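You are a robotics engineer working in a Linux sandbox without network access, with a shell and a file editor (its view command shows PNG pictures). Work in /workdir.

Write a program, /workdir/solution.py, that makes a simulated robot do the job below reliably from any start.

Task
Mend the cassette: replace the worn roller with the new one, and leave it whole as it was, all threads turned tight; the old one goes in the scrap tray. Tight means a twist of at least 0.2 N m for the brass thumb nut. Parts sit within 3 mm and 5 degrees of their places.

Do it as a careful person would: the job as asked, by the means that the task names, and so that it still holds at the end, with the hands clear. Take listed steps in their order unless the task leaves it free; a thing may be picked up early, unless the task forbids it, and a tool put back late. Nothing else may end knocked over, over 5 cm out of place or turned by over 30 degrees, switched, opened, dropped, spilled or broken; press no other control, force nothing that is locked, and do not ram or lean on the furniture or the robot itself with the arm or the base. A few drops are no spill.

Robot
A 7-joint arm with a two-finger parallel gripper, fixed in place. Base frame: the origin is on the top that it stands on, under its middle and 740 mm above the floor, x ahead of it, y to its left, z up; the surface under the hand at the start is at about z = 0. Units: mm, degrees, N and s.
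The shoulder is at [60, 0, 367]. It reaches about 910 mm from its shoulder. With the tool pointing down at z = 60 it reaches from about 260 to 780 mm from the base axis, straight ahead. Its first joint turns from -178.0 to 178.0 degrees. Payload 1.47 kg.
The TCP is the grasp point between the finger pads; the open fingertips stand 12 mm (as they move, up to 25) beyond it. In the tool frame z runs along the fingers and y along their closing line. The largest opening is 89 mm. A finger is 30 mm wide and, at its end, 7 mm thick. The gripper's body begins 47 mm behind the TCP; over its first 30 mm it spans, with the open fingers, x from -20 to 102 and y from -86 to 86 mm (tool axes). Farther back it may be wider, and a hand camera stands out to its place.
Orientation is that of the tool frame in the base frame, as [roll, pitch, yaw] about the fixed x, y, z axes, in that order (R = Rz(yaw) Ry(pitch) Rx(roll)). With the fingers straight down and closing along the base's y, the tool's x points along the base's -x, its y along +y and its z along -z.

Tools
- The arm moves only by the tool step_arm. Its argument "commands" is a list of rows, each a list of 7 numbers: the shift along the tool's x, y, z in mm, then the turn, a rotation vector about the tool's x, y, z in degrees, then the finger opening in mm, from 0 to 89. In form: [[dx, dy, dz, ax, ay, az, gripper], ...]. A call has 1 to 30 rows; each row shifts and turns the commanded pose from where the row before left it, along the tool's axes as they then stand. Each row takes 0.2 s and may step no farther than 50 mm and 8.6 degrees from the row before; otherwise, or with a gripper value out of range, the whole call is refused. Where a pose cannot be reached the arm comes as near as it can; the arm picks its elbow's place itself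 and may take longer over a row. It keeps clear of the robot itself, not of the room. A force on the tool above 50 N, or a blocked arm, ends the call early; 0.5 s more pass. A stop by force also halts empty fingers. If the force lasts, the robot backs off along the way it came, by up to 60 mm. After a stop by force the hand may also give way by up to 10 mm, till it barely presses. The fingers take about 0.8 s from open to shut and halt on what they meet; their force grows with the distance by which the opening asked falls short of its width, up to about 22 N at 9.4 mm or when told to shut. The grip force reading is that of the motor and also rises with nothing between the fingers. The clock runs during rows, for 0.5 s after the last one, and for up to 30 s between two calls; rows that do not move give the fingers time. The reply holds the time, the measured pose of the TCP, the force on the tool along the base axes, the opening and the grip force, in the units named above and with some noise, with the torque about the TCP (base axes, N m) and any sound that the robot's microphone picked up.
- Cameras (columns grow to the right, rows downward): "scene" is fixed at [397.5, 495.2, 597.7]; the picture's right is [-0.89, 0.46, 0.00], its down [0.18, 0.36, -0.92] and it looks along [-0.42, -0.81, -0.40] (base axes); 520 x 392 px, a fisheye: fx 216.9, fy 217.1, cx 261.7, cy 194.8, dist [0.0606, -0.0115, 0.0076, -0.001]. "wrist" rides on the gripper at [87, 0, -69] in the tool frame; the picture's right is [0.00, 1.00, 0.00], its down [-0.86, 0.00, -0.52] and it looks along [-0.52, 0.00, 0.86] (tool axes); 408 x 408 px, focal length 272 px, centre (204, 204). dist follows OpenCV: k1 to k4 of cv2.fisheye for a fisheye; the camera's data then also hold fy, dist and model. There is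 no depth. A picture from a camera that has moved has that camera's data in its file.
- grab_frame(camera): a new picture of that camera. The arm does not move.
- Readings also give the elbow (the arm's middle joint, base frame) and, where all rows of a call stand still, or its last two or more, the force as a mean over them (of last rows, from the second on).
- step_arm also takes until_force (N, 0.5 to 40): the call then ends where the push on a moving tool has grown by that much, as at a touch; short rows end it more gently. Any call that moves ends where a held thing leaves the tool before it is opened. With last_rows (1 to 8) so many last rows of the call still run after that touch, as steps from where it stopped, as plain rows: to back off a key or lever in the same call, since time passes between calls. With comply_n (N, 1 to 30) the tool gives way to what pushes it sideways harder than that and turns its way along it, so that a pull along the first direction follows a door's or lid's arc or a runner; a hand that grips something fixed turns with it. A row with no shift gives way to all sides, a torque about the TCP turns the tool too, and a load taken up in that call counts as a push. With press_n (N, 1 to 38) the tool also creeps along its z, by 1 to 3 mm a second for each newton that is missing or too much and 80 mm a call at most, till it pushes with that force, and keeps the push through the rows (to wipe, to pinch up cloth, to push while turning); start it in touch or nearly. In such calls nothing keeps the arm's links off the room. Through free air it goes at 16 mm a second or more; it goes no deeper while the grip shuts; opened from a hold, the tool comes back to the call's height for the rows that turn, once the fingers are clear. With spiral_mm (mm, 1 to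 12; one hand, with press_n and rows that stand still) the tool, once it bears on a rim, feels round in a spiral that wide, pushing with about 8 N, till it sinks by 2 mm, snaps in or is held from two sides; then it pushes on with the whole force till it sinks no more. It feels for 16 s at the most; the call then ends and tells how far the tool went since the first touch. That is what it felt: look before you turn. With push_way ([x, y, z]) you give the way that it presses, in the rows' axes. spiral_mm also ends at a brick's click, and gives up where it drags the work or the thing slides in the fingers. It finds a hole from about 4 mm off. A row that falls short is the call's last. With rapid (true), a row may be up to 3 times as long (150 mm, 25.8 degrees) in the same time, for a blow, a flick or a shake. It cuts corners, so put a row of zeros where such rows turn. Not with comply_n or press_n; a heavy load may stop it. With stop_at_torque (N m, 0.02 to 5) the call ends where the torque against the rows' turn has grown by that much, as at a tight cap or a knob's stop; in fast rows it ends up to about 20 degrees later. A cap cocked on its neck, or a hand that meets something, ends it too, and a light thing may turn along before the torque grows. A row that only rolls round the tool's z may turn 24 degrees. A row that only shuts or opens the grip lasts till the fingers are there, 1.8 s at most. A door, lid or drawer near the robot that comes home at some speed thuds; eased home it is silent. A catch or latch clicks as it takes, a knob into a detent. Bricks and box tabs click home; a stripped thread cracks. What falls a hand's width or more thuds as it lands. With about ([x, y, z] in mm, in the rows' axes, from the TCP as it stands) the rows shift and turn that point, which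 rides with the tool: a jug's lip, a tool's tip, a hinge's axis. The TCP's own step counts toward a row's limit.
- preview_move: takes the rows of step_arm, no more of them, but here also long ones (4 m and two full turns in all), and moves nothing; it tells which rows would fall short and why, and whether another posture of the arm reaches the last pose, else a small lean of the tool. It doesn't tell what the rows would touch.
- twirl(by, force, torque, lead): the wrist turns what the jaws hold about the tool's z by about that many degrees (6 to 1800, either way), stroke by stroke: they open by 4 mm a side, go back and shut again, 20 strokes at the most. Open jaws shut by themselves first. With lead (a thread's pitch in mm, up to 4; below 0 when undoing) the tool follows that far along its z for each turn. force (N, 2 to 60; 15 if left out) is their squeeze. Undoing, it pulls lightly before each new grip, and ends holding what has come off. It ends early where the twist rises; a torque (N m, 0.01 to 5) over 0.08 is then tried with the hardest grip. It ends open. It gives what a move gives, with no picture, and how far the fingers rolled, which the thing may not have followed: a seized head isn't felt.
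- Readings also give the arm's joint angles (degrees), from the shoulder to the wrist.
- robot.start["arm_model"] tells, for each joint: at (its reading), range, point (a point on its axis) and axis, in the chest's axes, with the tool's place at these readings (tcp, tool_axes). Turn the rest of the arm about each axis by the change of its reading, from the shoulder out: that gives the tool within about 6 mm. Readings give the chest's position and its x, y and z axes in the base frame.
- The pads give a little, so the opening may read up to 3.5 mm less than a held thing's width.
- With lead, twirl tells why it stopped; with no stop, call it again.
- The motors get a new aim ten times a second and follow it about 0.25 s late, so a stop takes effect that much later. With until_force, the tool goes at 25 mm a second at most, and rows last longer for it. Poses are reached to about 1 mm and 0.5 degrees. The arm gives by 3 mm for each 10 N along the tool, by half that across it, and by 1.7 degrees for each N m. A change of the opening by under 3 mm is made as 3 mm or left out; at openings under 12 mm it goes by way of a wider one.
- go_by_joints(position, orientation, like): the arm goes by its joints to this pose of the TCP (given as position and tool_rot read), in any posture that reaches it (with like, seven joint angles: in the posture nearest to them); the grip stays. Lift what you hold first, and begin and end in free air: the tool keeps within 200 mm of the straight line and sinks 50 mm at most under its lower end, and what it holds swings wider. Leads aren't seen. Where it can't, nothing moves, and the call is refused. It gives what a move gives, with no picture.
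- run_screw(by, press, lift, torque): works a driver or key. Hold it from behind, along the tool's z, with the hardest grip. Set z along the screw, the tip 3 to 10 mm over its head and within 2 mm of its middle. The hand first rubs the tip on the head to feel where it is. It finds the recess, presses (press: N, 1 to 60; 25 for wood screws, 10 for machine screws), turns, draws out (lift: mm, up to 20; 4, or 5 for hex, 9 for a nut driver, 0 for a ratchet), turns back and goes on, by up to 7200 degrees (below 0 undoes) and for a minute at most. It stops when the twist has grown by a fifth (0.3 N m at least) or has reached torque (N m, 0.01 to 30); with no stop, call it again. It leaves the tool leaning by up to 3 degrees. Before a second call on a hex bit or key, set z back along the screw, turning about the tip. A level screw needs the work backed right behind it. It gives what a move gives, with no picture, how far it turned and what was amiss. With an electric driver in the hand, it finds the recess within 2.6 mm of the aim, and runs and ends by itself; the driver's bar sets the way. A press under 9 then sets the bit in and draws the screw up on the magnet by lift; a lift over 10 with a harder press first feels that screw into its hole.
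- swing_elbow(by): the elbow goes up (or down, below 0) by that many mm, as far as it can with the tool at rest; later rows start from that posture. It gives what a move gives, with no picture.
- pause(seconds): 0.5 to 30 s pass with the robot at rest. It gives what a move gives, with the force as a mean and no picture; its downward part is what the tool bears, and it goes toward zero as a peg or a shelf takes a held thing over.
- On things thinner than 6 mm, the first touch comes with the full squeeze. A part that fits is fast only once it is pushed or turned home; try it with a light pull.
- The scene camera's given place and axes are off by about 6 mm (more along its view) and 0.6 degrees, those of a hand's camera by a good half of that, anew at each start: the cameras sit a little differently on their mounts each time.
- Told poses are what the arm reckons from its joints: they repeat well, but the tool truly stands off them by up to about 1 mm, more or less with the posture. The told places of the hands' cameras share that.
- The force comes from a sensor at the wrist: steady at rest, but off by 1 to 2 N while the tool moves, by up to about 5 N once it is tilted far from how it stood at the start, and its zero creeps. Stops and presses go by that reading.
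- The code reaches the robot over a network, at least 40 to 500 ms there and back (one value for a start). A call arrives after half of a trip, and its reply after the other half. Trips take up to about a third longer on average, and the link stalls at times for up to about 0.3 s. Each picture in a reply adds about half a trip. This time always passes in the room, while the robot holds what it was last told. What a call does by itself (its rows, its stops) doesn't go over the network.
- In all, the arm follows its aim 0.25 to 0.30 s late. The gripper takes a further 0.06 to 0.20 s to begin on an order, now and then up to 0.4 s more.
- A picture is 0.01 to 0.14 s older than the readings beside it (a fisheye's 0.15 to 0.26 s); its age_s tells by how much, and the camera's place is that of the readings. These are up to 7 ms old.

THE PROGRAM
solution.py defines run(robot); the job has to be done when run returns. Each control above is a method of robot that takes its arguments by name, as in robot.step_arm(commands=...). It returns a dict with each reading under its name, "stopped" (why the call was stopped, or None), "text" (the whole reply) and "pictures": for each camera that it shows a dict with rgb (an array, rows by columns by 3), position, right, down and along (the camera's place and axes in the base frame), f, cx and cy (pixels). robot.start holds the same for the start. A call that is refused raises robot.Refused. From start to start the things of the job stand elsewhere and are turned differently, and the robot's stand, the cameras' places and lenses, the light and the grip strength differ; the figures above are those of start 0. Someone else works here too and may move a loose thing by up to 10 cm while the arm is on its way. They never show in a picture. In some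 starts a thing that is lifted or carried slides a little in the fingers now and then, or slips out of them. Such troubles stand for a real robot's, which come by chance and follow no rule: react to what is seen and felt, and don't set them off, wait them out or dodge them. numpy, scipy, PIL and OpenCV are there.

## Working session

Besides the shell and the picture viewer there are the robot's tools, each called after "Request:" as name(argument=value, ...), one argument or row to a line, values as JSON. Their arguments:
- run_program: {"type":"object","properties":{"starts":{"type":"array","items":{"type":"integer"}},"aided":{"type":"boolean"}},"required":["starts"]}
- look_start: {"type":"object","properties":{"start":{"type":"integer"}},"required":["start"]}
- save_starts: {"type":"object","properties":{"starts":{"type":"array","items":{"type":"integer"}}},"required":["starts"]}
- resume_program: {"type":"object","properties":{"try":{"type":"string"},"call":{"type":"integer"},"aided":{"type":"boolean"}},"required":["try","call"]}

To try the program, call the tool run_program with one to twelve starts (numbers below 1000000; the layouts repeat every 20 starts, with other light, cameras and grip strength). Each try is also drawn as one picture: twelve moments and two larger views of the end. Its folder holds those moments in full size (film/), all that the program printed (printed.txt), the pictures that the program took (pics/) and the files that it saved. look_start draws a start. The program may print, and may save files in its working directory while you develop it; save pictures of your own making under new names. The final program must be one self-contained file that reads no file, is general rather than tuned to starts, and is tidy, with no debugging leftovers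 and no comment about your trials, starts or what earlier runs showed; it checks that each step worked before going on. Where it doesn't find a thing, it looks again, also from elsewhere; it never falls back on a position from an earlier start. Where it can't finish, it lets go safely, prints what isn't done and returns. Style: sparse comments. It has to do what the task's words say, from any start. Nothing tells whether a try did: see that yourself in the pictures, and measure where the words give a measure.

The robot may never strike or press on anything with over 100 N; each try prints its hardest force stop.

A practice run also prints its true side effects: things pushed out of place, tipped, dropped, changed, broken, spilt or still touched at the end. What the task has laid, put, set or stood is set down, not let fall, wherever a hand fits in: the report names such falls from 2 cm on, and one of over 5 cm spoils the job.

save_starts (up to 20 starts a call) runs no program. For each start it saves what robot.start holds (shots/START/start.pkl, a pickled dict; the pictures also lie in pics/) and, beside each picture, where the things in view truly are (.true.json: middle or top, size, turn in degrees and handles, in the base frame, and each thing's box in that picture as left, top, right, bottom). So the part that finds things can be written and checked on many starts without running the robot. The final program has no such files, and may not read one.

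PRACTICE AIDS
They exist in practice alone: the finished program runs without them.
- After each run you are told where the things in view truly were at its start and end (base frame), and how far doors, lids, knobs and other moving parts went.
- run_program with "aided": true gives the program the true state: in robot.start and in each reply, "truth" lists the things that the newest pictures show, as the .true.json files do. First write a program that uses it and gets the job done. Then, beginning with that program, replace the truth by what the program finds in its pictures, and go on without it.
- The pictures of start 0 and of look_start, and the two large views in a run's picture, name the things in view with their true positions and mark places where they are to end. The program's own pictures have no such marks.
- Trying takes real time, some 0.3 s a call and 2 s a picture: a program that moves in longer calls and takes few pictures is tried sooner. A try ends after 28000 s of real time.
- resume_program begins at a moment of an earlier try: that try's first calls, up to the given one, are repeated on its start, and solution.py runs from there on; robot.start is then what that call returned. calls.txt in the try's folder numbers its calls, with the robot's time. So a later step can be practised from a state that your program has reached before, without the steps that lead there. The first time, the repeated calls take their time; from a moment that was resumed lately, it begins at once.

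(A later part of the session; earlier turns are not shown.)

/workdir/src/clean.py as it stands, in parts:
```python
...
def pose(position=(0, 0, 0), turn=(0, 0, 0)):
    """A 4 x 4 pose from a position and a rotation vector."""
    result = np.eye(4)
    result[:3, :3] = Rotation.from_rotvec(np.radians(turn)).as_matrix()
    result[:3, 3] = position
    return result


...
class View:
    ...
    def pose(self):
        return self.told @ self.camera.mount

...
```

```bash
cd /workdir && cat > lg.sh <<'E'
#!/bin/bash
# lg.sh RUN from to : compact log lines by call number
awk -v a=$2 -v b=${3:-99999} '/^[0-9]+ /{n=$1} n>=a && n<=b' runs/$1/log.txt | sed -E -e 's/ held .* cpu/ cpu/' -e 's/; the commanded pose.*//' -e 's/the force on the tool changed by as much as was asked/TOUCH/' -e 's/(PIC [a-z_<]*) .*/\1/' -e 's/<pick_up//; s/picture<//; s/pictures_around<//' | grep -vE '^[0-9]+ (PIC|t[0-9]+ roll_to<)look_around|^[0-9]+ PIC look_around' | cut -c1-${W:-190}
E
chmod +x lg.sh; ./lg.sh 016_start5 80; echo; ./lg.sh 016_start10 128; echo; grep -E '##|SIGHT' runs/016_start6/log.txt | sed -E 's/ held .* cpu/ cpu/' | cut -c1-200 | tail -32
```

```text
80 PIC measure_held<park<withdraw
  ## measure_held (thumb nut) -> True cpu 0.0
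81 t166 _arun2<go<travel<park<withdraw 1 [63.7, 342.4, 109.0] [179.8, -0.5, 153.8] F [0.2, 0.0, -0.3] M 0.01 w 26.7 28.0 j [175, -110, -89, 148, -100, 107, -12] 
82 t168 raise_elbow<go<travel<park<withdraw 0 [63.8, 342.5, 109.0] [179.8, -0.6, 153.7] F [-0.1, -0.2, -0.5] M 0.0 w 26.7 28.0 j [175, -102, -90, 148, -97, 100, -11] 
83 t169 _arun2<go<travel<park<withdraw 1 [62.4, 341.7, 108.9] [179.8, -0.6, 153.3] F [-0.1, -0.2, -0.5] M 0.0 w 26.7 27.9 j [175, -110, -89, 148, -100, 107, -11] 
84 t170 raise_elbow<go<travel<park<withdraw 0 [62.7, 341.9, 108.9] [179.8, -0.6, 153.2] F [0.1, -0.1, -0.4] M 0.0 w 26.7 28.2 j [175, -103, -90, 148, -97, 100, -10] 
85 t174 _arun2<feel<lower<park<withdraw 14 [54.3, 344.8, 42.7] [179.8, 0.0, 149.7] F [0.1, -0.4, -0.6] M 0.01 w 26.7 27.7 j [175, -108, -102, 146, -110, 98, -7] 
86 t177 _arun2<feel<lower<park<withdraw 17 [54.2, 345.2, 27.9] [179.8, 0.0, 150.0] F [0.1, -0.1, 0.3] M 0.01 w 26.7 27.3 j [175, -107, -104, 145, -112, 96, -8] stopped in row 12: TOUCH
87 t179 _arun2<grip<let_go<lower<park<withdraw 1 [54.2, 345.2, 27.9] [179.8, 0.0, 150.0] F [0.08, -0.09, 0.07] M 0.02 w 38.1 0.0 j [175, -107, -104, 145, -112, 96, -8] 
88 t180 _arun2<go<rise<let_go<lower<park<withdraw 3 [55.1, 344.1, 81.4] [179.7, -0.2, 150.0] F [0.0, -0.1, 0.0] M 0.01 w 38.1 0.1 j [175, -115, -94, 148, -107, 109, -8] 
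89 t182 raise_elbow<go<rise<let_go<lower<park<withdraw 0 [55.2, 344.0, 81.1] [179.8, 0.0, 150.0] F [0.1, 0.1, 0.1] M 0.01 w 38.1 0.2 j [175, -115, -94, 148, -107, 109, -8] 
90 t183 _arun2<go<rise<let_go<lower<park<withdraw 1 [55.7, 343.0, 85.2] [-179.8, -0.4, 150.0] F [-0.2, 0.1, -0.1] M 0.01 w 38.1 0.0 j [175, -115, -93, 148, -106, 109, -8] 
91 t184 raise_elbow<go<rise<let_go<lower<park<withdraw 0 [55.8, 343.0, 85.1] [-179.8, -0.3, 150.0] F [-0.1, 0.1, -0.1] M 0.01 w 38.1 0.2 j [175, -115, -93, 148, -106, 109, -8] 
  ## lower (thumb nut) RAISED Failed('the arm could not get where it had to')
92 t188 _arun2<feel<withdraw 22 [55.6, 343.4, 24.5] [-179.8, -0.3, 150.0] F [-0.2, -0.4, 0.8] M 0.01 w 38.1 0.0 j [175, -105, -105, 145, -111, 93, -8] stopped in row 18: TOUCH
93 t190 _arun2<grip<withdraw 1 [55.6, 343.4, 24.5] [-179.8, -0.3, 150.0] F [0.09, -0.1, 0.07] M 0.01 w 48.9 0.0 j [175, -105, -105, 145, -111, 93, -8] 
94 t191 _arun2<withdraw 8 [56.5, 342.0, 92.3] [-179.9, -0.4, 150.0] F [0.3, -0.1, 0.3] M 0.01 w 48.9 0.0 j [175, -115, -92, 148, -105, 110, -8] 

128 t281 _arun2<go<rise<lift<take_from_seat 1 [360.8, 361.9, 109.9] [180.0, 0.2, -0.1] F [0.6, -0.3, -1.6] M -0.01 w 18.0 25.1 j [58, 22, -7, 128, 6, 29, 45] 
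  ## lift (keeper bar) -> True cpu 0.0
129 PIC measure_held<park
  ## measure_held (keeper bar) -> False cpu 0.3
130 t284 _arun2<go<travel<park 7 [361.2, 209.9, 110.5] [180.0, 0.1, -0.2] F [0.8, -0.3, -1.6] M -0.02 w 18.0 24.5 j [47, 8, -11, 150, 5, 21, 31] 
131 t287 _arun2<feel<lower<park 14 [361.8, 210.1, 43.1] [180.0, 0.2, -0.2] F [0.9, 0.1, -0.9] M 0.0 w 18.0 25.0 j [44, 23, -6, 147, 16, 9, 22] 
132 t291 _arun2<feel<lower<park 17 [361.6, 209.8, 27.1] [180.0, 0.2, -0.1] F [0.7, -0.5, 0.4] M 0.0 w 18.0 25.1 j [42, 26, -4, 146, 17, 7, 21] stopped in row 13: TOUCH
133 t292 _arun2<grip<let_go<lower<park 1 [361.6, 209.8, 27.1] [180.0, 0.2, -0.2] F [0.97, 0.12, 0.1] M -0.01 w 28.8 0.1 j [42, 26, -4, 146, 17, 7, 21] 
134 t293 _arun2<go<rise<let_go<lower<park 3 [361.2, 209.8, 122.1] [180.0, 0.2, -0.2] F [0.9, -0.2, 0.0] M -0.02 w 28.8 0.0 j [51, 6, -15, 150, 4, 23, 31] 
  ## lower (keeper bar) -> True cpu 0.0
  ## attempt (keeper bar) -> True cpu 0.4
135 t295 _arun2<grip<look_from<find<tray_is_filled<scrap 1 [361.3, 209.8, 122.2] [180.0, 0.2, -0.2] F [0.82, 0.01, 0.06] M -0.02 w 88.8 0.0 j [51, 6, -15, 150, 4, 23, 31] 
136 t296 _arun2<go<travel<look_from<find<tray_is_filled<scrap 3 [361.8, 209.6, 221.4] [-179.9, 0.1, -0.1] F [0.7, 0.3, -0.1] M -0.01 w 88.8 0.1 j [50, -10, -15, 146, -3, 43, 37] 
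137 t299 _arun2<go<travel<look_from<find<tray_is_filled<scrap 8 [60.6, 310.8, 219.9] [-180.0, -0.1, -0.2] F [1.1, -0.4, 0.2] M -0.01 w 88.8 0.1 j [74, -22, 15, 157, 8, 44, 83] 
138 PIC look_from<find<tray_is_filled<scrap
  ## spot (tray) -> <[ 58.9 310.9  20.6] y0.0> cpu 0.1
  ## tray_is_filled () -> False cpu 0.1
139 t302 _arun2<grip<close_on<take_from_seat<scrap 1 [60.1, 310.9, 219.9] [-180.0, -0.1, -0.2] F [0.91, -0.26, 0.01] M -0.01 w 66.0 0.3 j [75, -22, 15, 157, 8, 44, 83] 
140 t305 _arun2<go<travel<close_on<take_from_seat<scrap 12 [420.9, 330.2, 220.0] [180.0, 0.0, 90.0] F [0.5, 0.0, 0.1] M 0.0 w 66.0 0.0 j [55, 11, -13, 121, 3, 47, -50] 
141 t306 _arun2<go<travel<close_on<take_from_seat<scrap 3 [420.3, 330.9, 122.5] [179.8, 0.0, 89.9] F [0.8, -0.4, 0.2] M 0.0 w 66.0 0.1 j [56, 23, -13, 124, 9, 32, -54] 
142 t309 _arun2<feel<close_on<take_from_seat<scrap 11 [420.6, 330.4, 72.1] [179.8, 0.0, 89.9] F [0.7, -0.1, -0.1] M 0.0 w 66.0 0.0 j [53, 31, -10, 123, 12, 26, -55] 
143 t311 _arun2<feel<close_on<take_from_seat<scrap 7 [420.7, 330.4, 60.1] [179.8, 0.0, 89.9] F [0.6, 0.2, 0.1] M -0.01 w 66.0 0.1 j [53, 32, -9, 123, 12, 24, -56] 
144 t313 _arun2<grip<close_on<take_from_seat<scrap 1 [420.7, 330.3, 60.2] [179.8, -0.1, 89.9] F [0.66, -0.16, 0.32] M -0.02 w 53.5 24.5 j [53, 32, -9, 123, 12, 24, -56] 
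  ## close_on (worn roller) -> True cpu 0.0
145 t315 _arun2<feel<lift<take_from_seat<scrap 5 [420.9, 330.1, 73.8] [179.8, -0.1, 89.9] F [0.6, 0.0, -1.1] M -0.03 w 53.5 25.3 j [53, 30, -10, 123, 11, 26, -55] 
146 t316 _arun2<go<rise<lift<take_from_seat<scrap 2 [419.9, 330.5, 104.2] [179.8, -0.1, 89.9] F [0.8, -0.1, -1.2] M -0.01 w 53.5 24.5 j [56, 26, -13, 124, 11, 30, -55] 
  ## lift (worn roller) -> True cpu 0.0
147 PIC measure_held<lay_in_tray<scrap
  ## measure_held (worn roller) -> True cpu 0.0
148 t317 _arun2<go<travel<lay_in_tray<scrap 1 [419.9, 330.3, 106.4] [179.8, 0.0, 89.9] F [0.7, 0.0, -1.5] M -0.01 w 53.5 24.9 j [56, 25, -13, 124, 11, 30, -55] 
149 t318 _arun2<go<travel<lay_in_tray<scrap 4 [419.9, 235.5, 106.9] [179.8, -0.1, 89.9] F [0.9, -0.4, -1.1] M 0.0 w 53.5 24.5 j [49, 18, -14, 137, 10, 25, -64] 
150 t322 _arun2<go<travel<lay_in_tray<scrap 15 [124.1, 253.9, 114.8] [178.5, -3.7, 90.8] F [-0.1, 9.6, 1.7] M -0.06 w 61.2 22.1 j [74, -9, 1, 174, -1, 11, -13] stopped in row 15: the force o
151 t324 _arun2<go<travel<lay_in_tray<scrap 3 [77.8, 258.2, 117.0] [178.5, -3.5, 91.3] F [28.1, 32.5, 3.9] M 1.19 w 54.5 20.3 j [79, -11, 8, 174, 1, 13, -4] 
  ## attempt (worn roller) RAISED Failed('the arm could not get where it had to')
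  ## free_place (worn roller) -> <[-74.2 316.1  27.6] y-0.1> cpu 0.0
152 PIC measure_held<park<withdraw
  ## measure_held (worn roller) -> False cpu 0.2
153 t327 _arun2<go<travel<park<withdraw 7 [-78.7, 296.7, 104.0] [-178.9, 5.3, 88.5] F [0.7, 0.0, -0.8] M -0.02 w 47.5 23.4 j [91, 6, 21, 154, 2, 23, 22] 
154 t328 _arun2<go<travel<park<withdraw 2 [-74.8, 318.7, 117.3] [-179.9, 1.5, 89.8] F [0.7, -0.1, -1.0] M -0.01 w 47.5 23.6 j [91, 5, 20, 153, -2, 23, 24] 
155 t329 _arun2<go<travel<park<withdraw 1 [-74.0, 317.6, 107.6] [-179.9, 1.1, 89.9] F [0.9, -0.1, -1.2] M -0.01 w 47.5 23.2 j [91, 6, 19, 154, -5, 20, 26] 
156 t332 _arun2<feel<lower<park<withdraw 10 [-73.9, 317.6, 61.3] [-179.8, 1.0, 89.9] F [0.6, -0.1, -1.0] M -0.01 w 47.5 23.5 j [99, 17, 10, 152, -13, 11, 32] 
157 t333 _arun2<feel<lower<park<withdraw 17 [-73.7, 318.6, 57.8] [-179.8, 1.1, 89.8] F [1.5, 0.2, 0.3] M 0.0 w 47.5 22.7 j [99, 18, 10, 152, -13, 11, 32] stopped in row 4: TOUCH
158 t334 _arun2<go<rise<lower<park<withdraw 2 [-73.5, 319.0, 107.0] [-179.9, 1.1, 89.8] F [0.8, -0.1, -0.8] M -0.02 w 47.5 22.8 j [93, 7, 17, 153, -4, 20, 25] 
  ## lower (worn roller) -> False cpu 0.0
  ## free_place (worn roller) -> <[-74.1 401.1  27.6] y-0.1> cpu 0.0
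159 PIC measure_held<park<withdraw
  ## measure_held (worn roller) -> False cpu 0.2
160 t336 _arun2<go<travel<park<withdraw 4 [-74.0, 403.6, 106.9] [-179.9, 1.0, 89.8] F [0.8, -0.4, -1.3] M -0.01 w 47.5 22.5 j [92, 17, 15, 137, -9, 26, 25] 
161 t339 _arun2<feel<lower<park<withdraw 10 [-73.5, 403.4, 61.5] [-179.9, 1.0, 89.8] F [0.6, 0.0, -1.2] M -0.01 w 47.5 22.9 j [94, 25, 11, 136, -13, 19, 28] 
162 t340 _arun2<feel<lower<park<withdraw 17 [-74.2, 403.8, 57.8] [-179.8, 1.1, 89.8] F [0.5, 0.1, 0.1] M -0.01 w 47.2 22.4 j [94, 26, 11, 136, -14, 19, 28] stopped in row 5: TOUCH
  ## lower (worn roller) RAISED Dropped()
163 t342 _arun2<feel<withdraw 15 [-74.2, 403.0, 57.4] [-179.9, 1.1, 89.8] F [0.7, 0.2, -1.1] M 0.0 w 46.8 22.0 j [94, 26, 11, 136, -14, 19, 28] stopped in row 2: TOUCH
164 t343 _arun2<grip<withdraw 1 [-74.4, 403.2, 57.7] [-179.8, 1.1, 89.8] F [0.61, 0.25, -0.04] M -0.04 w 57.5 0.4 j [94, 26, 11, 136, -14, 19, 28] 
165 t344 _arun2<withdraw 6 [-74.6, 402.7, 200.9] [-179.9, 1.0, 89.8] F [0.7, -0.2, -0.2] M -0.02 w 57.5 0.0 j [88, 3, 20, 135, -1, 42, 19] 

  ## measure_held (keeper bar) -> True cpu 0.0
  ## lower (keeper bar) -> True cpu 0.0
  ## attempt (keeper bar) -> True cpu 0.1
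  ## close_on (keeper bar) -> True cpu 0.0
  ## lift (keeper bar) -> True cpu 0.0
  ## measure_held (keeper bar) -> False cpu 0.3
  ## attempt (keeper bar) -> False cpu 0.3
  ## sight (keeper bar) -> <[360.  248.1   6.7] y178.8 X[-1.    0.02 -0.  ] Z[-0.    0.11  0.99]> cpu 0.3
SIGHT 141 keeper bar truth [] err []
  ## close_on (keeper bar) -> False cpu 0.0
  ## sight (keeper bar) -> <[359.  248.3   7.1] y178.7 X[-1.    0.02 -0.  ] Z[0.01 0.53 0.85]> cpu 0.3
SIGHT 158 keeper bar truth [] err []
  ## close_on (keeper bar) -> False cpu 0.0
  ## sight (keeper bar) -> <[361.2 248.1   6.4] y178.7 X[-1.    0.02 -0.  ] Z[0.   0.23 0.97]> cpu 0.3
SIGHT 175 keeper bar truth [] err []
  ## close_on (keeper bar) -> False cpu 0.0
  ## sight (keeper bar) -> <[360.7 247.9   6.9] y178.8 X[-1.    0.02 -0.  ] Z[0.   0.24 0.97]> cpu 0.3
SIGHT 192 keeper bar truth [] err []
  ## close_on (keeper bar) -> False cpu 0.0
  ## sight (keeper bar) -> <[360.1 248.    6.3] y178.7 X[-1.    0.02 -0.  ] Z[0.01 0.48 0.87]> cpu 0.3
SIGHT 209 keeper bar truth [] err []
  ## close_on (keeper bar) -> False cpu 0.0
  ## sight (keeper bar) -> <[362.1 248.    6.8] y178.8 X[-1.    0.02 -0.  ] Z[0.01 0.52 0.85]> cpu 0.3
SIGHT 226 keeper bar truth [] err []
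  ## close_on (keeper bar) -> False cpu 0.0
  ## sight (keeper bar) -> <[360.9 248.    6.8] y178.7 X[-1.    0.02 -0.  ] Z[0.   0.24 0.97]> cpu 0.4
SIGHT 243 keeper bar truth [] err []
  ## close_on (keeper bar) -> False cpu 0.0
  ## sight (keeper bar) -> <[361.1 247.9   7. ] y178.8 X[-1.    0.02 -0.  ] Z[0.   0.25 0.97]> cpu 0.3
SIGHT 260 keeper bar truth [] err []
  ## close_on (keeper bar) -> False cpu 0.0
  ## attempt (keeper bar) RAISED Failed('the keeper bar could not be picked up')
```

```bash
cd /workdir; ls; wc -l src/*.py; cat build.sh
```

```text
__pycache__
build.sh
devlib.py
lg.sh
mont.py
old
pics
runs
shots
solution.py
src
start0
t_cal.py
t_cal2.py
t_elbow.py
t_held.py
t_held2.py
t_map.py
t_p2.py
t_p3.py
t_parts.py
tl.py
tmp
   328 src/a_vision.py
   199 src/b_parts.py
   150 src/c_arm.py
  1306 src/clean.py
   629 src/d_job.py
    46 src/x_exp1.py
   115 src/z_dev.py
  2773 total
#!/bin/bash
cd /workdir
cat src/a_vision.py src/b_parts.py src/c_arm.py src/d_job.py > src/clean.py
if [ "$1" = final ]; then cp src/clean.py solution.py; else cat src/clean.py src/z_dev.py > solution.py; fi
python3 -c "import ast,sys; ast.parse(open('solution.py').read())" && wc -l solution.py
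```

```bash
cd /workdir; cat src/a_vision.py
```

```text
"""Replaces the worn roller of the cassette, seeing with the wrist camera. Units: mm, degrees, N."""
from copy import copy
from dataclasses import dataclass, replace

import cv2
import numpy as np
from scipy import ndimage
from scipy.optimize import least_squares
from scipy.spatial.transform import Rotation

# The cassette's frame has x along the bars and its origin on the table, between the studs.
BAR_Y, PIN_X = 32.0, 100.0
PLATE_TOP, WALL_TOP, BAR_TOP, NUT_TOP = 8.0, 50.0, 58.0, 70.0
AXLE_Z, SLOTS, ROLLER_RADIUS = 44.0, (-140.0, -60.0, 60.0, 140.0), 27.0
CASSETTE_HALF = (200.0, 55.0)


class Failed(Exception):
    """The job cannot go on."""


class Dropped(Exception):
    """The part has left the fingers."""


def pose(position=(0, 0, 0), turn=(0, 0, 0)):
    """A 4 x 4 pose from a position and a rotation vector."""
    result = np.eye(4)
    result[:3, :3] = Rotation.from_rotvec(np.radians(turn)).as_matrix()
    result[:3, 3] = position
    return result


def flat(x, y, z, yaw=0.0):
    return pose((x, y, z), (0, 0, yaw))


def inverse(frame):
    return np.linalg.inv(frame)


def apply(frame, points):
    return np.asarray(points, float) @ frame[:3, :3].T + frame[:3, 3]


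def apart(first, second):
    """The level distance between two poses."""
    return np.hypot(*(first - second)[:2, 3])


def yaw_of(frame):
    return np.degrees(np.arctan2(frame[1, 0], frame[0, 0]))


def turn_of(frame):
    return np.degrees(Rotation.from_matrix(frame[:3, :3]).as_rotvec())


def wrap(angle, period=360.0):
    return (angle + period / 2) % period - period / 2


def ring(radius, centre, axis=2, count=24):
    angles = np.arange(count) * 2 * np.pi / count
    points = np.column_stack([radius * np.cos(angles), radius * np.sin(angles), np.zeros(count)])
    return np.roll(points, axis + 1, axis=1) + centre


def grid(xs, ys, zs):
    return np.stack(np.meshgrid(xs, ys, zs, indexing='ij'), -1).reshape(-1, 3).astype(float)


def sample(image, pixels):
    pixels = np.clip(pixels, -10, 10000).astype(np.float32)
    return cv2.remap(image, pixels[..., 0], pixels[..., 1], cv2.INTER_LINEAR)


class Camera:
    """What is learned about the wrist camera: its colour balance, mount and the fingers' place."""

    def __init__(self, pictures):
        stack = np.array([picture['rgb'] for picture in pictures], np.float32)
        brightest = cv2.GaussianBlur(stack.max(axis=(0, 3)), (0, 0), 1.5)
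        dark = brightest < 0.55 * np.median(brightest)
        dark[:len(dark) * 11 // 20] = False
        grey = stack[:, cv2.erode(dark.astype(np.uint8), np.ones((7, 7))) > 0].mean(axis=(0, 1))
        self.gain = grey.mean() / grey
        self.fingers = cv2.dilate(dark.astype(np.uint8), np.ones((13, 13))) > 0
        self.mount = np.eye(4)


class View:
    """One picture with its camera pose, colour classes and the shades that edges are sought in."""

    def __init__(self, picture, camera, hidden=None):
        self.camera = camera
        axes = np.column_stack([picture[key] for key in ('right', 'down', 'along')])
        self.told = pose(picture['position'], np.degrees(Rotation.from_matrix(axes).as_rotvec()))
        self.f = picture['f']
        self.centre = np.array([picture['cx'], picture['cy']]) - 0.5
        rgb = picture['rgb'].astype(np.float32) * camera.gain
        rgb *= 130 / np.percentile(rgb[:240, :, 1], 70)
        r, g, b = cv2.split(cv2.GaussianBlur(rgb, (0, 0), 0.7))
        self.shade = {'warm': r - b, 'red': r - g, 'grey': r - (g + b) / 2, 'light': r}
        green, blue = np.log((g + 4) / (r + 4)), np.log((b + 4) / (g + 4))
        classes = {
            'seen': np.ones(r.shape, bool),
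            'mat': (green > 0.17) & (np.abs(blue) < 0.2),
            'yellow': (blue < -0.35) & (green > -0.55) & (green < 0.05),
            'red': (green < -0.6) & (blue > -0.3),
            'black': (np.abs(green) < 0.15) & (np.abs(blue) < 0.2) & (g < 75),
        }
        classes['brass'] = classes['yellow'] | ((blue < -0.05) & (green < 0.1) & (g > 170))
        classes['thing'] = ~classes['mat']
        classes['plain'] = classes['thing'] & ~classes['red']
        clear = ~(camera.fingers if hidden is None else hidden)
        self.mask = {name: (mask & clear).astype(np.float32) for name, mask in classes.items()}

    @property
    def pose(self):
        return self.told @ self.camera.mount

    def project(self, points, mount=None):
        local = apply(inverse(self.pose if mount is None else self.told @ mount), points)
        return self.centre + self.f * local[..., :2] / np.maximum(local[..., 2:], 1.0)

    def silhouette(self, points):
        image = np.zeros(self.mask['seen'].shape, np.uint8)
        corners = np.clip(self.project(points), -9000, 9000).round().astype(np.int32)
        return cv2.fillConvexPoly(image, cv2.convexHull(corners), 1)

    def without(self, bodies):
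        """A copy that is blind where these point sets are."""
        covered = sum((self.silhouette(points) for points in bodies), np.zeros_like(self.mask['seen']))
        clear = cv2.dilate(covered, np.ones((5, 5))) == 0
        view = copy(self)
        view.mask = {name: mask * clear for name, mask in self.mask.items()}
        return view


class Plan:
    """A square of a level plane, on which the pictures are laid out as seen from above."""

    def __init__(self, frame, half, cell):
        self.frame, self.cell = frame, cell
        self.axis = np.arange(-half, half + cell / 2, cell)
        self.x, self.y = np.meshgrid(self.axis, self.axis)
        self.points = apply(frame, np.dstack([self.x, self.y, 0 * self.x]))

    def share(self, views, name):
        """The share of the views that show the class at each cell, and how many views see it."""
        hits, seen = np.zeros((2,) + self.x.shape, np.float32)
        for view in views:
            pixels = view.project(self.points)
            offset = self.points - view.pose[:3, 3]
            steep = np.hypot(offset[..., 0], offset[..., 1]) < -2.0 * offset[..., 2]
            hits += sample(view.mask[name], pixels) * steep
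            seen += sample(view.mask['seen'], pixels) * steep
        return hits / np.maximum(seen, 0.5), seen

    def peaks(self, image, shape, half, yaws=(0,), count=1, spacing=40.0):
        """The best (score, pose) of a template; shape(x, y) gives its inside and its surround."""
        axis = np.arange(-(half // self.cell), half // self.cell + 1) * self.cell
        x, y = np.meshgrid(axis, axis)
        best, best_yaw = np.full(image.shape, -9.0), np.zeros(image.shape)
        for yaw in yaws:
            c, s = np.cos(np.radians(yaw)), np.sin(np.radians(yaw))
            inside, around = shape(c * x + s * y, c * y - s * x)
            kernel = (inside / inside.sum() - around / around.sum()).astype(np.float32)
            score = cv2.filter2D(image, -1, kernel, borderType=cv2.BORDER_CONSTANT)
            best_yaw[score > best] = yaw
            best = np.maximum(best, score)
        found = []
        for _ in range(count):
            at = np.unravel_index(best.argmax(), best.shape)
            found.append((best[at], self.frame @ flat(self.x[at], self.y[at], 0, best_yaw[at])))
            best[np.hypot(self.x - self.x[at], self.y - self.y[at]) < spacing] = -9.0
        return found


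def box_shape(half_x, half_y, gap, width):
    def shape(x, y):
        outside = np.maximum(np.abs(x) - half_x, np.abs(y) - half_y)
        return outside <= 0, (outside > gap) & (outside <= gap + width)
    return shape


def disc_shape(radius, gap, width):
    def shape(x, y):
        outside = np.hypot(x, y) - radius
        return outside <= 0, (outside > gap) & (outside <= gap + width)
    return shape


def bars_shape(x, y):
    inside, around = box_shape(165, 9, 7, 14)(x, np.abs(y) - BAR_Y)
    return inside, around


def find_edges(view, frame, outline, reach):
    """Seeks the edge across a convex outline: model points, normals, found pixels, contrasts."""
    points, shade, sign = outline
    points = points[apply(inverse(view.pose) @ frame, points)[:, 2] > 25]
    if len(points) < 3:
        return None
    corners = view.project(apply(frame, points))
    hull = cv2.convexHull(corners.astype(np.float32), returnPoints=False)[:, 0]
    after = np.roll(hull, -1)
    sides = corners[after] - corners[hull]
    lengths = np.linalg.norm(sides, axis=1) + 1e-9
    ends = np.cumsum(lengths)
    stations = np.linspace(0, ends[-1], int(np.clip(ends[-1] / 2.5, 16, 800)), endpoint=False)
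    side = np.searchsorted(ends, stations, side='right')
    part = (1 - (ends[side] - stations) / lengths[side])[:, None]
    model = points[hull[side]] * (1 - part) + points[after[side]] * part
    normals = sides[side][:, ::-1] * (1, -1) / lengths[side, None]
    pixels = view.project(apply(frame, model))
    steps = np.arange(-reach - 1.5, reach + 1.6, 0.5)
    lines = pixels[:, None] + normals[:, None] * steps[:, None]
    clear = sample(view.mask['seen'], lines).min(axis=1) > 0.99
    if not clear.any():
        return None
    profiles = sign * sample(view.shade[shade], lines[clear])
    drop = profiles[:, :-4] - profiles[:, 4:]
    steps = steps[2:-2]
    at = (drop * np.exp(-0.3 * (steps / reach) ** 2))[:, 1:-1].argmax(axis=1) + 1
    before, peak, beyond = (drop[np.arange(len(at)), at + k] for k in (-1, 0, 1))
    shift = steps[at] + 0.25 * np.clip((beyond - before) / np.maximum(2 * peak - before - beyond, 1e-3), -1, 1)
    return model[clear], normals[clear], pixels[clear] + normals[clear] * shift[:, None], peak


def fit_outlines(views, outlines, start, leeway, reaches=(6, 4, 2.5, 2)):
    """Fits a pose to the edges in the views. leeway is the doubt in its own three shifts and
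    turns. Gives the pose and, for each outline, the share of its edge that was met."""
    leeway, change = np.asarray(leeway, float), np.zeros(6)

    def moved(by):
        return start @ pose(by[:3] * leeway[:3], by[3:] * leeway[3:])

    def misses(by):
        frame = moved(by)
        return np.concatenate([((view.project(apply(frame, model)) - found) * normals).sum(axis=1)
                               for _, view, (model, normals, found, _) in edges])

    for reach in reaches:
        edges = [(k, view, find_edges(view, moved(change), outline, reach))
                 for view in views for k, outline in enumerate(outlines)]
        edges = [edge for edge in edges if edge[2] is not None]
        if not edges:
            return start, np.zeros(len(outlines))
        contrast = np.concatenate([edge[2][3] for edge in edges])
        trust = np.clip(contrast / 20, 0, 1) ** 2
        miss = misses(change)
        slopes = np.column_stack([(misses(change + 1e-3 * step) - miss) / 1e-3 for step in np.eye(6)])
        step = np.zeros(6)
        for scale in np.geomspace(reach, reach / 4, 5):
            weights = trust / (1 + ((miss + slopes @ step) / scale) ** 2) ** 2
            step = -np.linalg.solve(slopes.T @ (slopes * weights[:, None]) + np.eye(6),
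                                    slopes.T @ (miss * weights) + change)
        change = change + step
    met = (np.abs(misses(change)) < 1.2) & (contrast > 7)
    owner = np.concatenate([np.full(len(edge[2][3]), edge[0]) for edge in edges])
    return moved(change), np.array([met[owner == k].sum() / max((owner == k).sum(), 12)
                                    for k in range(len(outlines))])


def find_hole(view, frame, reach):
    """The middle of a round hole in a yellow face, within reach of the frame, or None."""
    plan = Plan(frame, reach + 9, 0.5)
    pixels = view.project(plan.points)
    warm = sample(view.shade['warm'], pixels) * (sample(view.mask['seen'], pixels) > 0.99)
    soft = cv2.GaussianBlur(warm, (0, 0), 2)
    around = np.min([np.roll(soft, np.round(12 * step[:2]).astype(int), (0, 1)) for step in ring(1, 0, count=12)], axis=0)
    depth = (around - soft) / (np.maximum(around, 0) + 15)
    depth[np.hypot(plan.x, plan.y) > reach] = 0
    at = np.unravel_index(depth.argmax(), depth.shape)
    if depth[at] < 0.25:
        return None
    middle = np.array([plan.x[at], plan.y[at]])
    basis = np.dstack([np.ones_like(warm), plan.x, plan.y])
    for _ in range(4):
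        distance = np.hypot(plan.x - middle[0], plan.y - middle[1])
        rim = (distance > 5) & (distance < 6.5)
        face = basis @ np.linalg.lstsq(basis[rim], warm[rim], rcond=None)[0]
        weight = np.clip(0.8 - warm / np.maximum(face, 5), 0, 0.5) * (distance < 5.5)
        if weight.sum() < 10:
            return None
        middle = np.array([(weight * plan.x).sum(), (weight * plan.y).sum()]) / weight.sum()
    return apply(frame, (*middle, 0))


def find_cassette(views):
    """A rough pose from the two yellow bars, with its score."""
    plan = Plan(flat(0, 0, BAR_TOP - 2), 950, 5.0)
    score, frame = plan.peaks(plan.share(views, 'yellow')[0], bars_shape, 195, np.arange(0, 180, 4))[0]
    plan = Plan(frame, 220, 2.0)
    score, frame = plan.peaks(plan.share(views, 'yellow')[0], bars_shape, 195, np.arange(-3, 3.1, 0.5))[0]
    return score, flat(*frame[:2, 3], 0, yaw_of(frame))


MARKS = np.array([(x, y, BAR_TOP if x else NUT_TOP) for y in (-BAR_Y, BAR_Y) for x in (-PIN_X, 0, PIN_X)])


def calibrate(views, camera, cassette):
    """Fits the camera's mount and the cassette's pose to the pins and studs seen in the views."""
    guess = np.zeros(10)
    leeway = np.array([4, 4, 4, 0.4, 0.4, 0.4, 30, 30, 0.1, 10])

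    def unpack(values):
        return pose(values[:3], values[3:6]), cassette @ flat(*values[6:])

    def misses(values):
        mount, frame = unpack(values)
        return np.concatenate([(view.project(apply(frame, mark), mount) - pixel) / 0.3
                               for view, mark, pixel in sightings] + [values / leeway])

    for reach in (14, 4):
        sightings = []
        for view in views:
            for mark in MARKS:
                hole = find_hole(view, unpack(guess)[1] @ pose(mark), reach)
                if hole is not None:
                    sightings.append((view, mark, view.project(hole)))
        if len(sightings) < 2 * len(views):
            return None
        guess = least_squares(misses, guess, loss='soft_l1').x
        camera.mount = unpack(guess)[0]
    return unpack(guess)[1] if np.median(np.abs(misses(guess)[:-10])) < 2 else None
```

```bash
cd /workdir; cat src/b_parts.py
```

```text
@dataclass(frozen=True, eq=False)
class Kind:
    """A sort of part. Its frame lies at its middle, with z up and y along the fingers' closing line."""
    body: np.ndarray      # points that span its shape
    outlines: list        # edges that show when it lies flat: (points, shade, sign)
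    colour: str           # the colour class it is sought by
    shows: tuple          # a colour class and the least share of it in its outline
    shape: object         # its template from above
    half: tuple
    rest: float           # height of its middle when it lies flat
    face: float           # height of the template over its middle
    yaws: tuple = (0,)
    axis: int = 0         # the axis that tells how it lies
    hold: float = 0.0     # height of the TCP over its middle in a grip
    width: float = 0.0
    engage: float = 0.0   # depth to which it enters its seat
    play: tuple = ()      # shift along and across the fingers and pitch that still let it be seated
    marks: tuple = ()     # further edges that show in the hand


DISC = np.vstack([ring(13.9, (0, 0, z), count=48) for z in (-5.6, 5.6)])
NUT = Kind(DISC, [(DISC[48:], 'warm', 1), (ring(3.2, (0, 0, 6)), 'light', -1)], 'brass', ('brass', 0.5),
           disc_shape(12, 9, 8), (14, 14), rest=6, face=6, axis=2, hold=21.3, width=27.2, engage=6, play=(9, 6, 6))
PLANK = grid(np.linspace(-165, 165, 23), (-9, 9), (-4, 4))
BAR = Kind(PLANK, [(PLANK, 'warm', 1), (ring(3.6, (0, 0, 4)), 'warm', -1)], 'yellow', ('yellow', 0.6),
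           box_shape(165, 9, 8, 10), (165, 9), rest=4, face=4, yaws=tuple(range(0, 180, 3)), hold=23, width=18,
           engage=20, play=(12, 6, 12), marks=((ring(2.7, (PIN_X, 0, 4)), 'warm', -1),))
TREAD = np.vstack([ring(radius, (x, 0, 0), 0, 48) for x, radius in ((-18, 25), (-16, 27), (16, 27), (18, 25))])
ROLLER = Kind(TREAD, [(TREAD, 'grey', 1)], 'black', ('black', 0.45), disc_shape(19, 26, 12), (34, 27),
              rest=ROLLER_RADIUS, face=0, hold=15, width=53.6, engage=10, play=(9, 9, 12),
              marks=((ring(16.2, (18.3, 0, 0), 0, 48), 'light', 1),))
WORN = replace(ROLLER, colour='plain', shows=('red', 0.04))
BOX = np.vstack([ring(8, corner) for corner in grid((-57, 57), (-57, 57), (-20, 20))])
TRAY = Kind(BOX, [(BOX, 'red', 1)], 'red', ('red', 0.4), box_shape(60, 60, 20, 15), (65, 65),
            rest=20, face=20, yaws=tuple(range(0, 90, 6)))
TRAY_FLOOR = 4.0


@dataclass(eq=False)
class Part:
    name: str
    kind: Kind
    frame: np.ndarray = None
    seat: np.ndarray = None

    @property
    def body(self):
        return apply(self.frame, self.kind.body)


def coloured_like(kind, views, frame):
    name, least = kind.shows
    inside = [view.silhouette(apply(frame, 0.9 * kind.body)) for view in views]
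    hits, seen = (sum((view.mask[key] * area).sum() for view, area in zip(views, inside)) for key in (name, 'seen'))
    return hits > least * seen


def locate(kind, views, near, radius, allowed):
    """The pose of the part of this kind that lies flat on the table nearest to a pose on it, or None."""
    span = kind.half[0] + 45
    plan = Plan(flat(*near[:2, 3], near[2, 3] + kind.rest + kind.face), radius + span, 2.5 if radius < 200 else 4.0)
    share = plan.share(views, kind.colour)[0]
    found = []
    for score, guess in plan.peaks(share, kind.shape, span, kind.yaws, count=8, spacing=min(kind.half) + 15):
        if score < 0.35 or apart(guess, near) > radius or not allowed(guess):
            continue
        if kind is BAR:
            guess = centre_bar(views, guess)
        leeway = (8, 8, 0.05, 0, 0, 0 if kind is NUT else 12)
        fits = [fit_outlines(views, kind.outlines, guess @ flat(0, 0, -kind.face, turn), leeway, (8, 6, 4, 2.5, 2))
                for turn in (range(0, 180, 30) if kind.body is TREAD else (0,))]
        frame, met = max(fits, key=lambda fit: fit[1].sum())
        if met.min() > 0.35 and met.mean() > 0.62 and allowed(frame) and coloured_like(kind, views, frame):
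            found.append(frame)
    return min(found, key=lambda frame: apart(frame, near), default=None)


def centre_bar(views, guess):
    """Shifts the pose of a bar's top along it to where its three holes and its ends match best."""
    xs = np.arange(-330.0, 331.0)
    yellow, seen = np.zeros((2, len(xs)))
    for view in views:
        pixels = view.project(apply(guess, grid(xs, np.arange(-5, 5.1), (0,))).reshape(len(xs), -1, 3))
        visible = sample(view.mask['seen'], pixels).min(axis=1) > 0.99
        warm = sample(view.shade['warm'], pixels).clip(0, None).mean(axis=1)
        yellow += visible * warm / np.maximum(cv2.medianBlur(warm.clip(0, 255).astype(np.uint8), 21)[:, 0], 40)
        seen += visible
    yellow /= np.maximum(seen, 1)

    def mismatch(shift):
        model = 1.0 * (np.abs(xs - shift) < 165)
        for x in (-PIN_X, 0, PIN_X):
            model[np.abs(xs - shift - x) < 3] = 0.6
        return ((yellow - model) ** 2)[seen > 0].sum()

    return guess @ flat(min(np.arange(-150.0, 151.0), key=mismatch), 0, 0)


def lumps(views, colour, near, radius):
    """The clusters of space over the table that show the colour in most views, as point sets."""
    plans = [Plan(flat(*near[:2, 3], near[2, 3] + z), radius, 4.0) for z in range(2, 100, 4)]
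    shares, counts = np.swapaxes([plan.share(views, colour) for plan in plans], 0, 1)
    labels, count = ndimage.label((shares > 0.6) & (shares * counts > 1.6))
    points = np.array([plan.points for plan in plans])
    sizes = np.bincount(labels.ravel())[1:]
    return [points[labels == k + 1] for k in np.argsort(-sizes)[:12] if sizes[k] >= 15]


def ways_to_lie(kind, lump):
    """Poses from which a part is fitted to a lump."""
    middle = lump.mean(axis=0)
    if kind is BAR:
        along = np.linalg.svd(lump - middle, full_matrices=False)[2][0]
        frame = flat(*middle, np.degrees(np.arctan2(along[1], along[0]))) @ pose(
            turn=(0, -np.degrees(np.arcsin(along[2])), 0))
        low, high = np.percentile((lump - middle) @ along, (0.5, 99.5))
        shifts = [(low + high) / 2] if high - low > 305 else [low + 165, high - 165] if high - low > 120 else []
        return [frame @ pose((shift, 0, z), (roll, 0, 0))
                for shift in shifts for z in (0, -12) for roll in (0, 45, 90, 135)]
    slants = [(0, 0)] + [(40, yaw) for yaw in range(0, 360, 45)] + [(90, yaw) for yaw in range(0, 180, 30)]
    upright = pose(turn=(0, 0 if kind is NUT else -90, 0))
    return [flat(*middle, yaw) @ pose(turn=(0, slant, 0)) @ upright for slant, yaw in slants]


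def locate_anyhow(kind, views, near, radius, known, allowed):
    """The pose of a part that may lie in any way, from views all round it, or None."""
    outlines = [(kind.body, *kind.outlines[0][1:])]
    leeway = (8, 8, 8) + {NUT: (20, 20, 0), BAR: (20, 4, 3)}.get(kind, (0, 20, 20))
    best, best_met = None, 0.5
    for lump in lumps([view.without(known) for view in views], kind.colour, near, radius):
        if not allowed(pose(lump.mean(axis=0))):
            continue
        for start in ways_to_lie(kind, lump):
            frame, (met,) = fit_outlines(views, outlines, start, leeway, (10, 7, 4, 2.5, 2))
            lowest = apply(frame, kind.body)[:, 2].min() - near[2, 3]
            if met > best_met and -5 < lowest < 80 and allowed(frame) and coloured_like(kind, views, frame):
                best, best_met = frame, met
    return best


def worn_slot(views, cassette):
    """The place along the cassette of the roller that is not plain black, or None."""
    shares = []
    for x in SLOTS:
        plan = Plan(cassette @ flat(x, 0, AXLE_Z + ROLLER_RADIUS - 1), 14, 2.0)
        shares.append(plan.share(views, 'red')[0].mean() + 0.3 * (1 - plan.share(views, 'black')[0].mean()))
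    first, second = np.sort(shares)[::-1][:2]
    return SLOTS[int(np.argmax(shares))] if first > second + 0.08 else None


def cassette_height(points, slots):
    """The height of the cassette without bars and nuts, under points given in its frame."""
    x, y = points[..., 0], np.abs(points[..., 1])
    heights = [PLATE_TOP * ((np.abs(x) < 192) & (y < 57)),
               WALL_TOP * ((np.abs(x) < 172) & (np.abs(y - BAR_Y) < 10.5)),
               BAR_TOP * (np.hypot(np.abs(x) - PIN_X, y - BAR_Y) < 4),
               NUT_TOP * (np.hypot(x, y - BAR_Y) < 5)]
    for slot in slots:
        squared = (ROLLER_RADIUS + 1) ** 2 - (x - slot) ** 2
        heights.append((AXLE_Z + np.sqrt(np.abs(squared))) * ((squared > 0) & (y < 20)))
    return np.max(heights, axis=0)


class Ground:
    """A map round the cassette: where the mat is bare, and how far off the big things stand."""

    def __init__(self, views, cassette):
        self.plan = plan = Plan(cassette, 650, 5.0)
        mat = plan.share(views, 'mat')[0] > 0.1
        self.from_cassette = np.maximum(np.abs(plan.x) - CASSETTE_HALF[0], np.abs(plan.y) - CASSETTE_HALF[1])
        self.bare = mat & (self.from_cassette > 25)
        other = ~mat & (self.from_cassette > 10) & (plan.share(views, 'red')[0] < 0.3)
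        big = cv2.morphologyEx(other.astype(np.uint8), cv2.MORPH_OPEN,
                               cv2.getStructuringElement(cv2.MORPH_ELLIPSE, (19, 19)))
        self.room = (cv2.distanceTransform(1 - big, cv2.DIST_L2, 5)
                     - cv2.distanceTransform(big, cv2.DIST_L2, 5)) * plan.cell

    def at(self, layer, points):
        cells = (apply(inverse(self.plan.frame), points)[:, :2] - self.plan.axis[0]) / self.plan.cell
        return sample(layer.astype(np.float32), np.clip(cells, 0, len(layer) - 1)[None])[0]

    def place_for(self, kind, near, others, margins=(28, 18)):
        """The pose of a part lying parallel to the cassette on bare mat, clear of the other parts."""
        plan, bare = self.plan, self.bare.astype(np.uint8)
        for other in others:
            cells = (apply(inverse(plan.frame), other.body)[:, :2] - plan.axis[0]) / plan.cell
            cv2.fillConvexPoly(bare, cv2.convexHull(cells.round().astype(np.int32)), 0)
        reach = np.linalg.norm(plan.points[..., :2] - SHOULDER[:2], axis=2)
        cost = np.linalg.norm(plan.points[..., :2] - near[:2, 3], axis=2) + 4 * (
            np.maximum(150 - self.room, 0) + np.maximum(reach - 650, 0) + np.maximum(340 - reach, 0))
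        for margin in margins:
            size = [2 * int((half + margin) / plan.cell) + 1 for half in kind.half[::-1]]
            fits = (cv2.erode(bare, np.ones(size), borderValue=0) > 0) & (reach > 240) & (reach < 700)
            if fits.any():
                at = np.unravel_index(np.where(fits, cost, np.inf).argmin(), cost.shape)
                return plan.frame @ flat(plan.x[at], plan.y[at], kind.rest)
        raise Failed('there is no bare place to put a part down')
```

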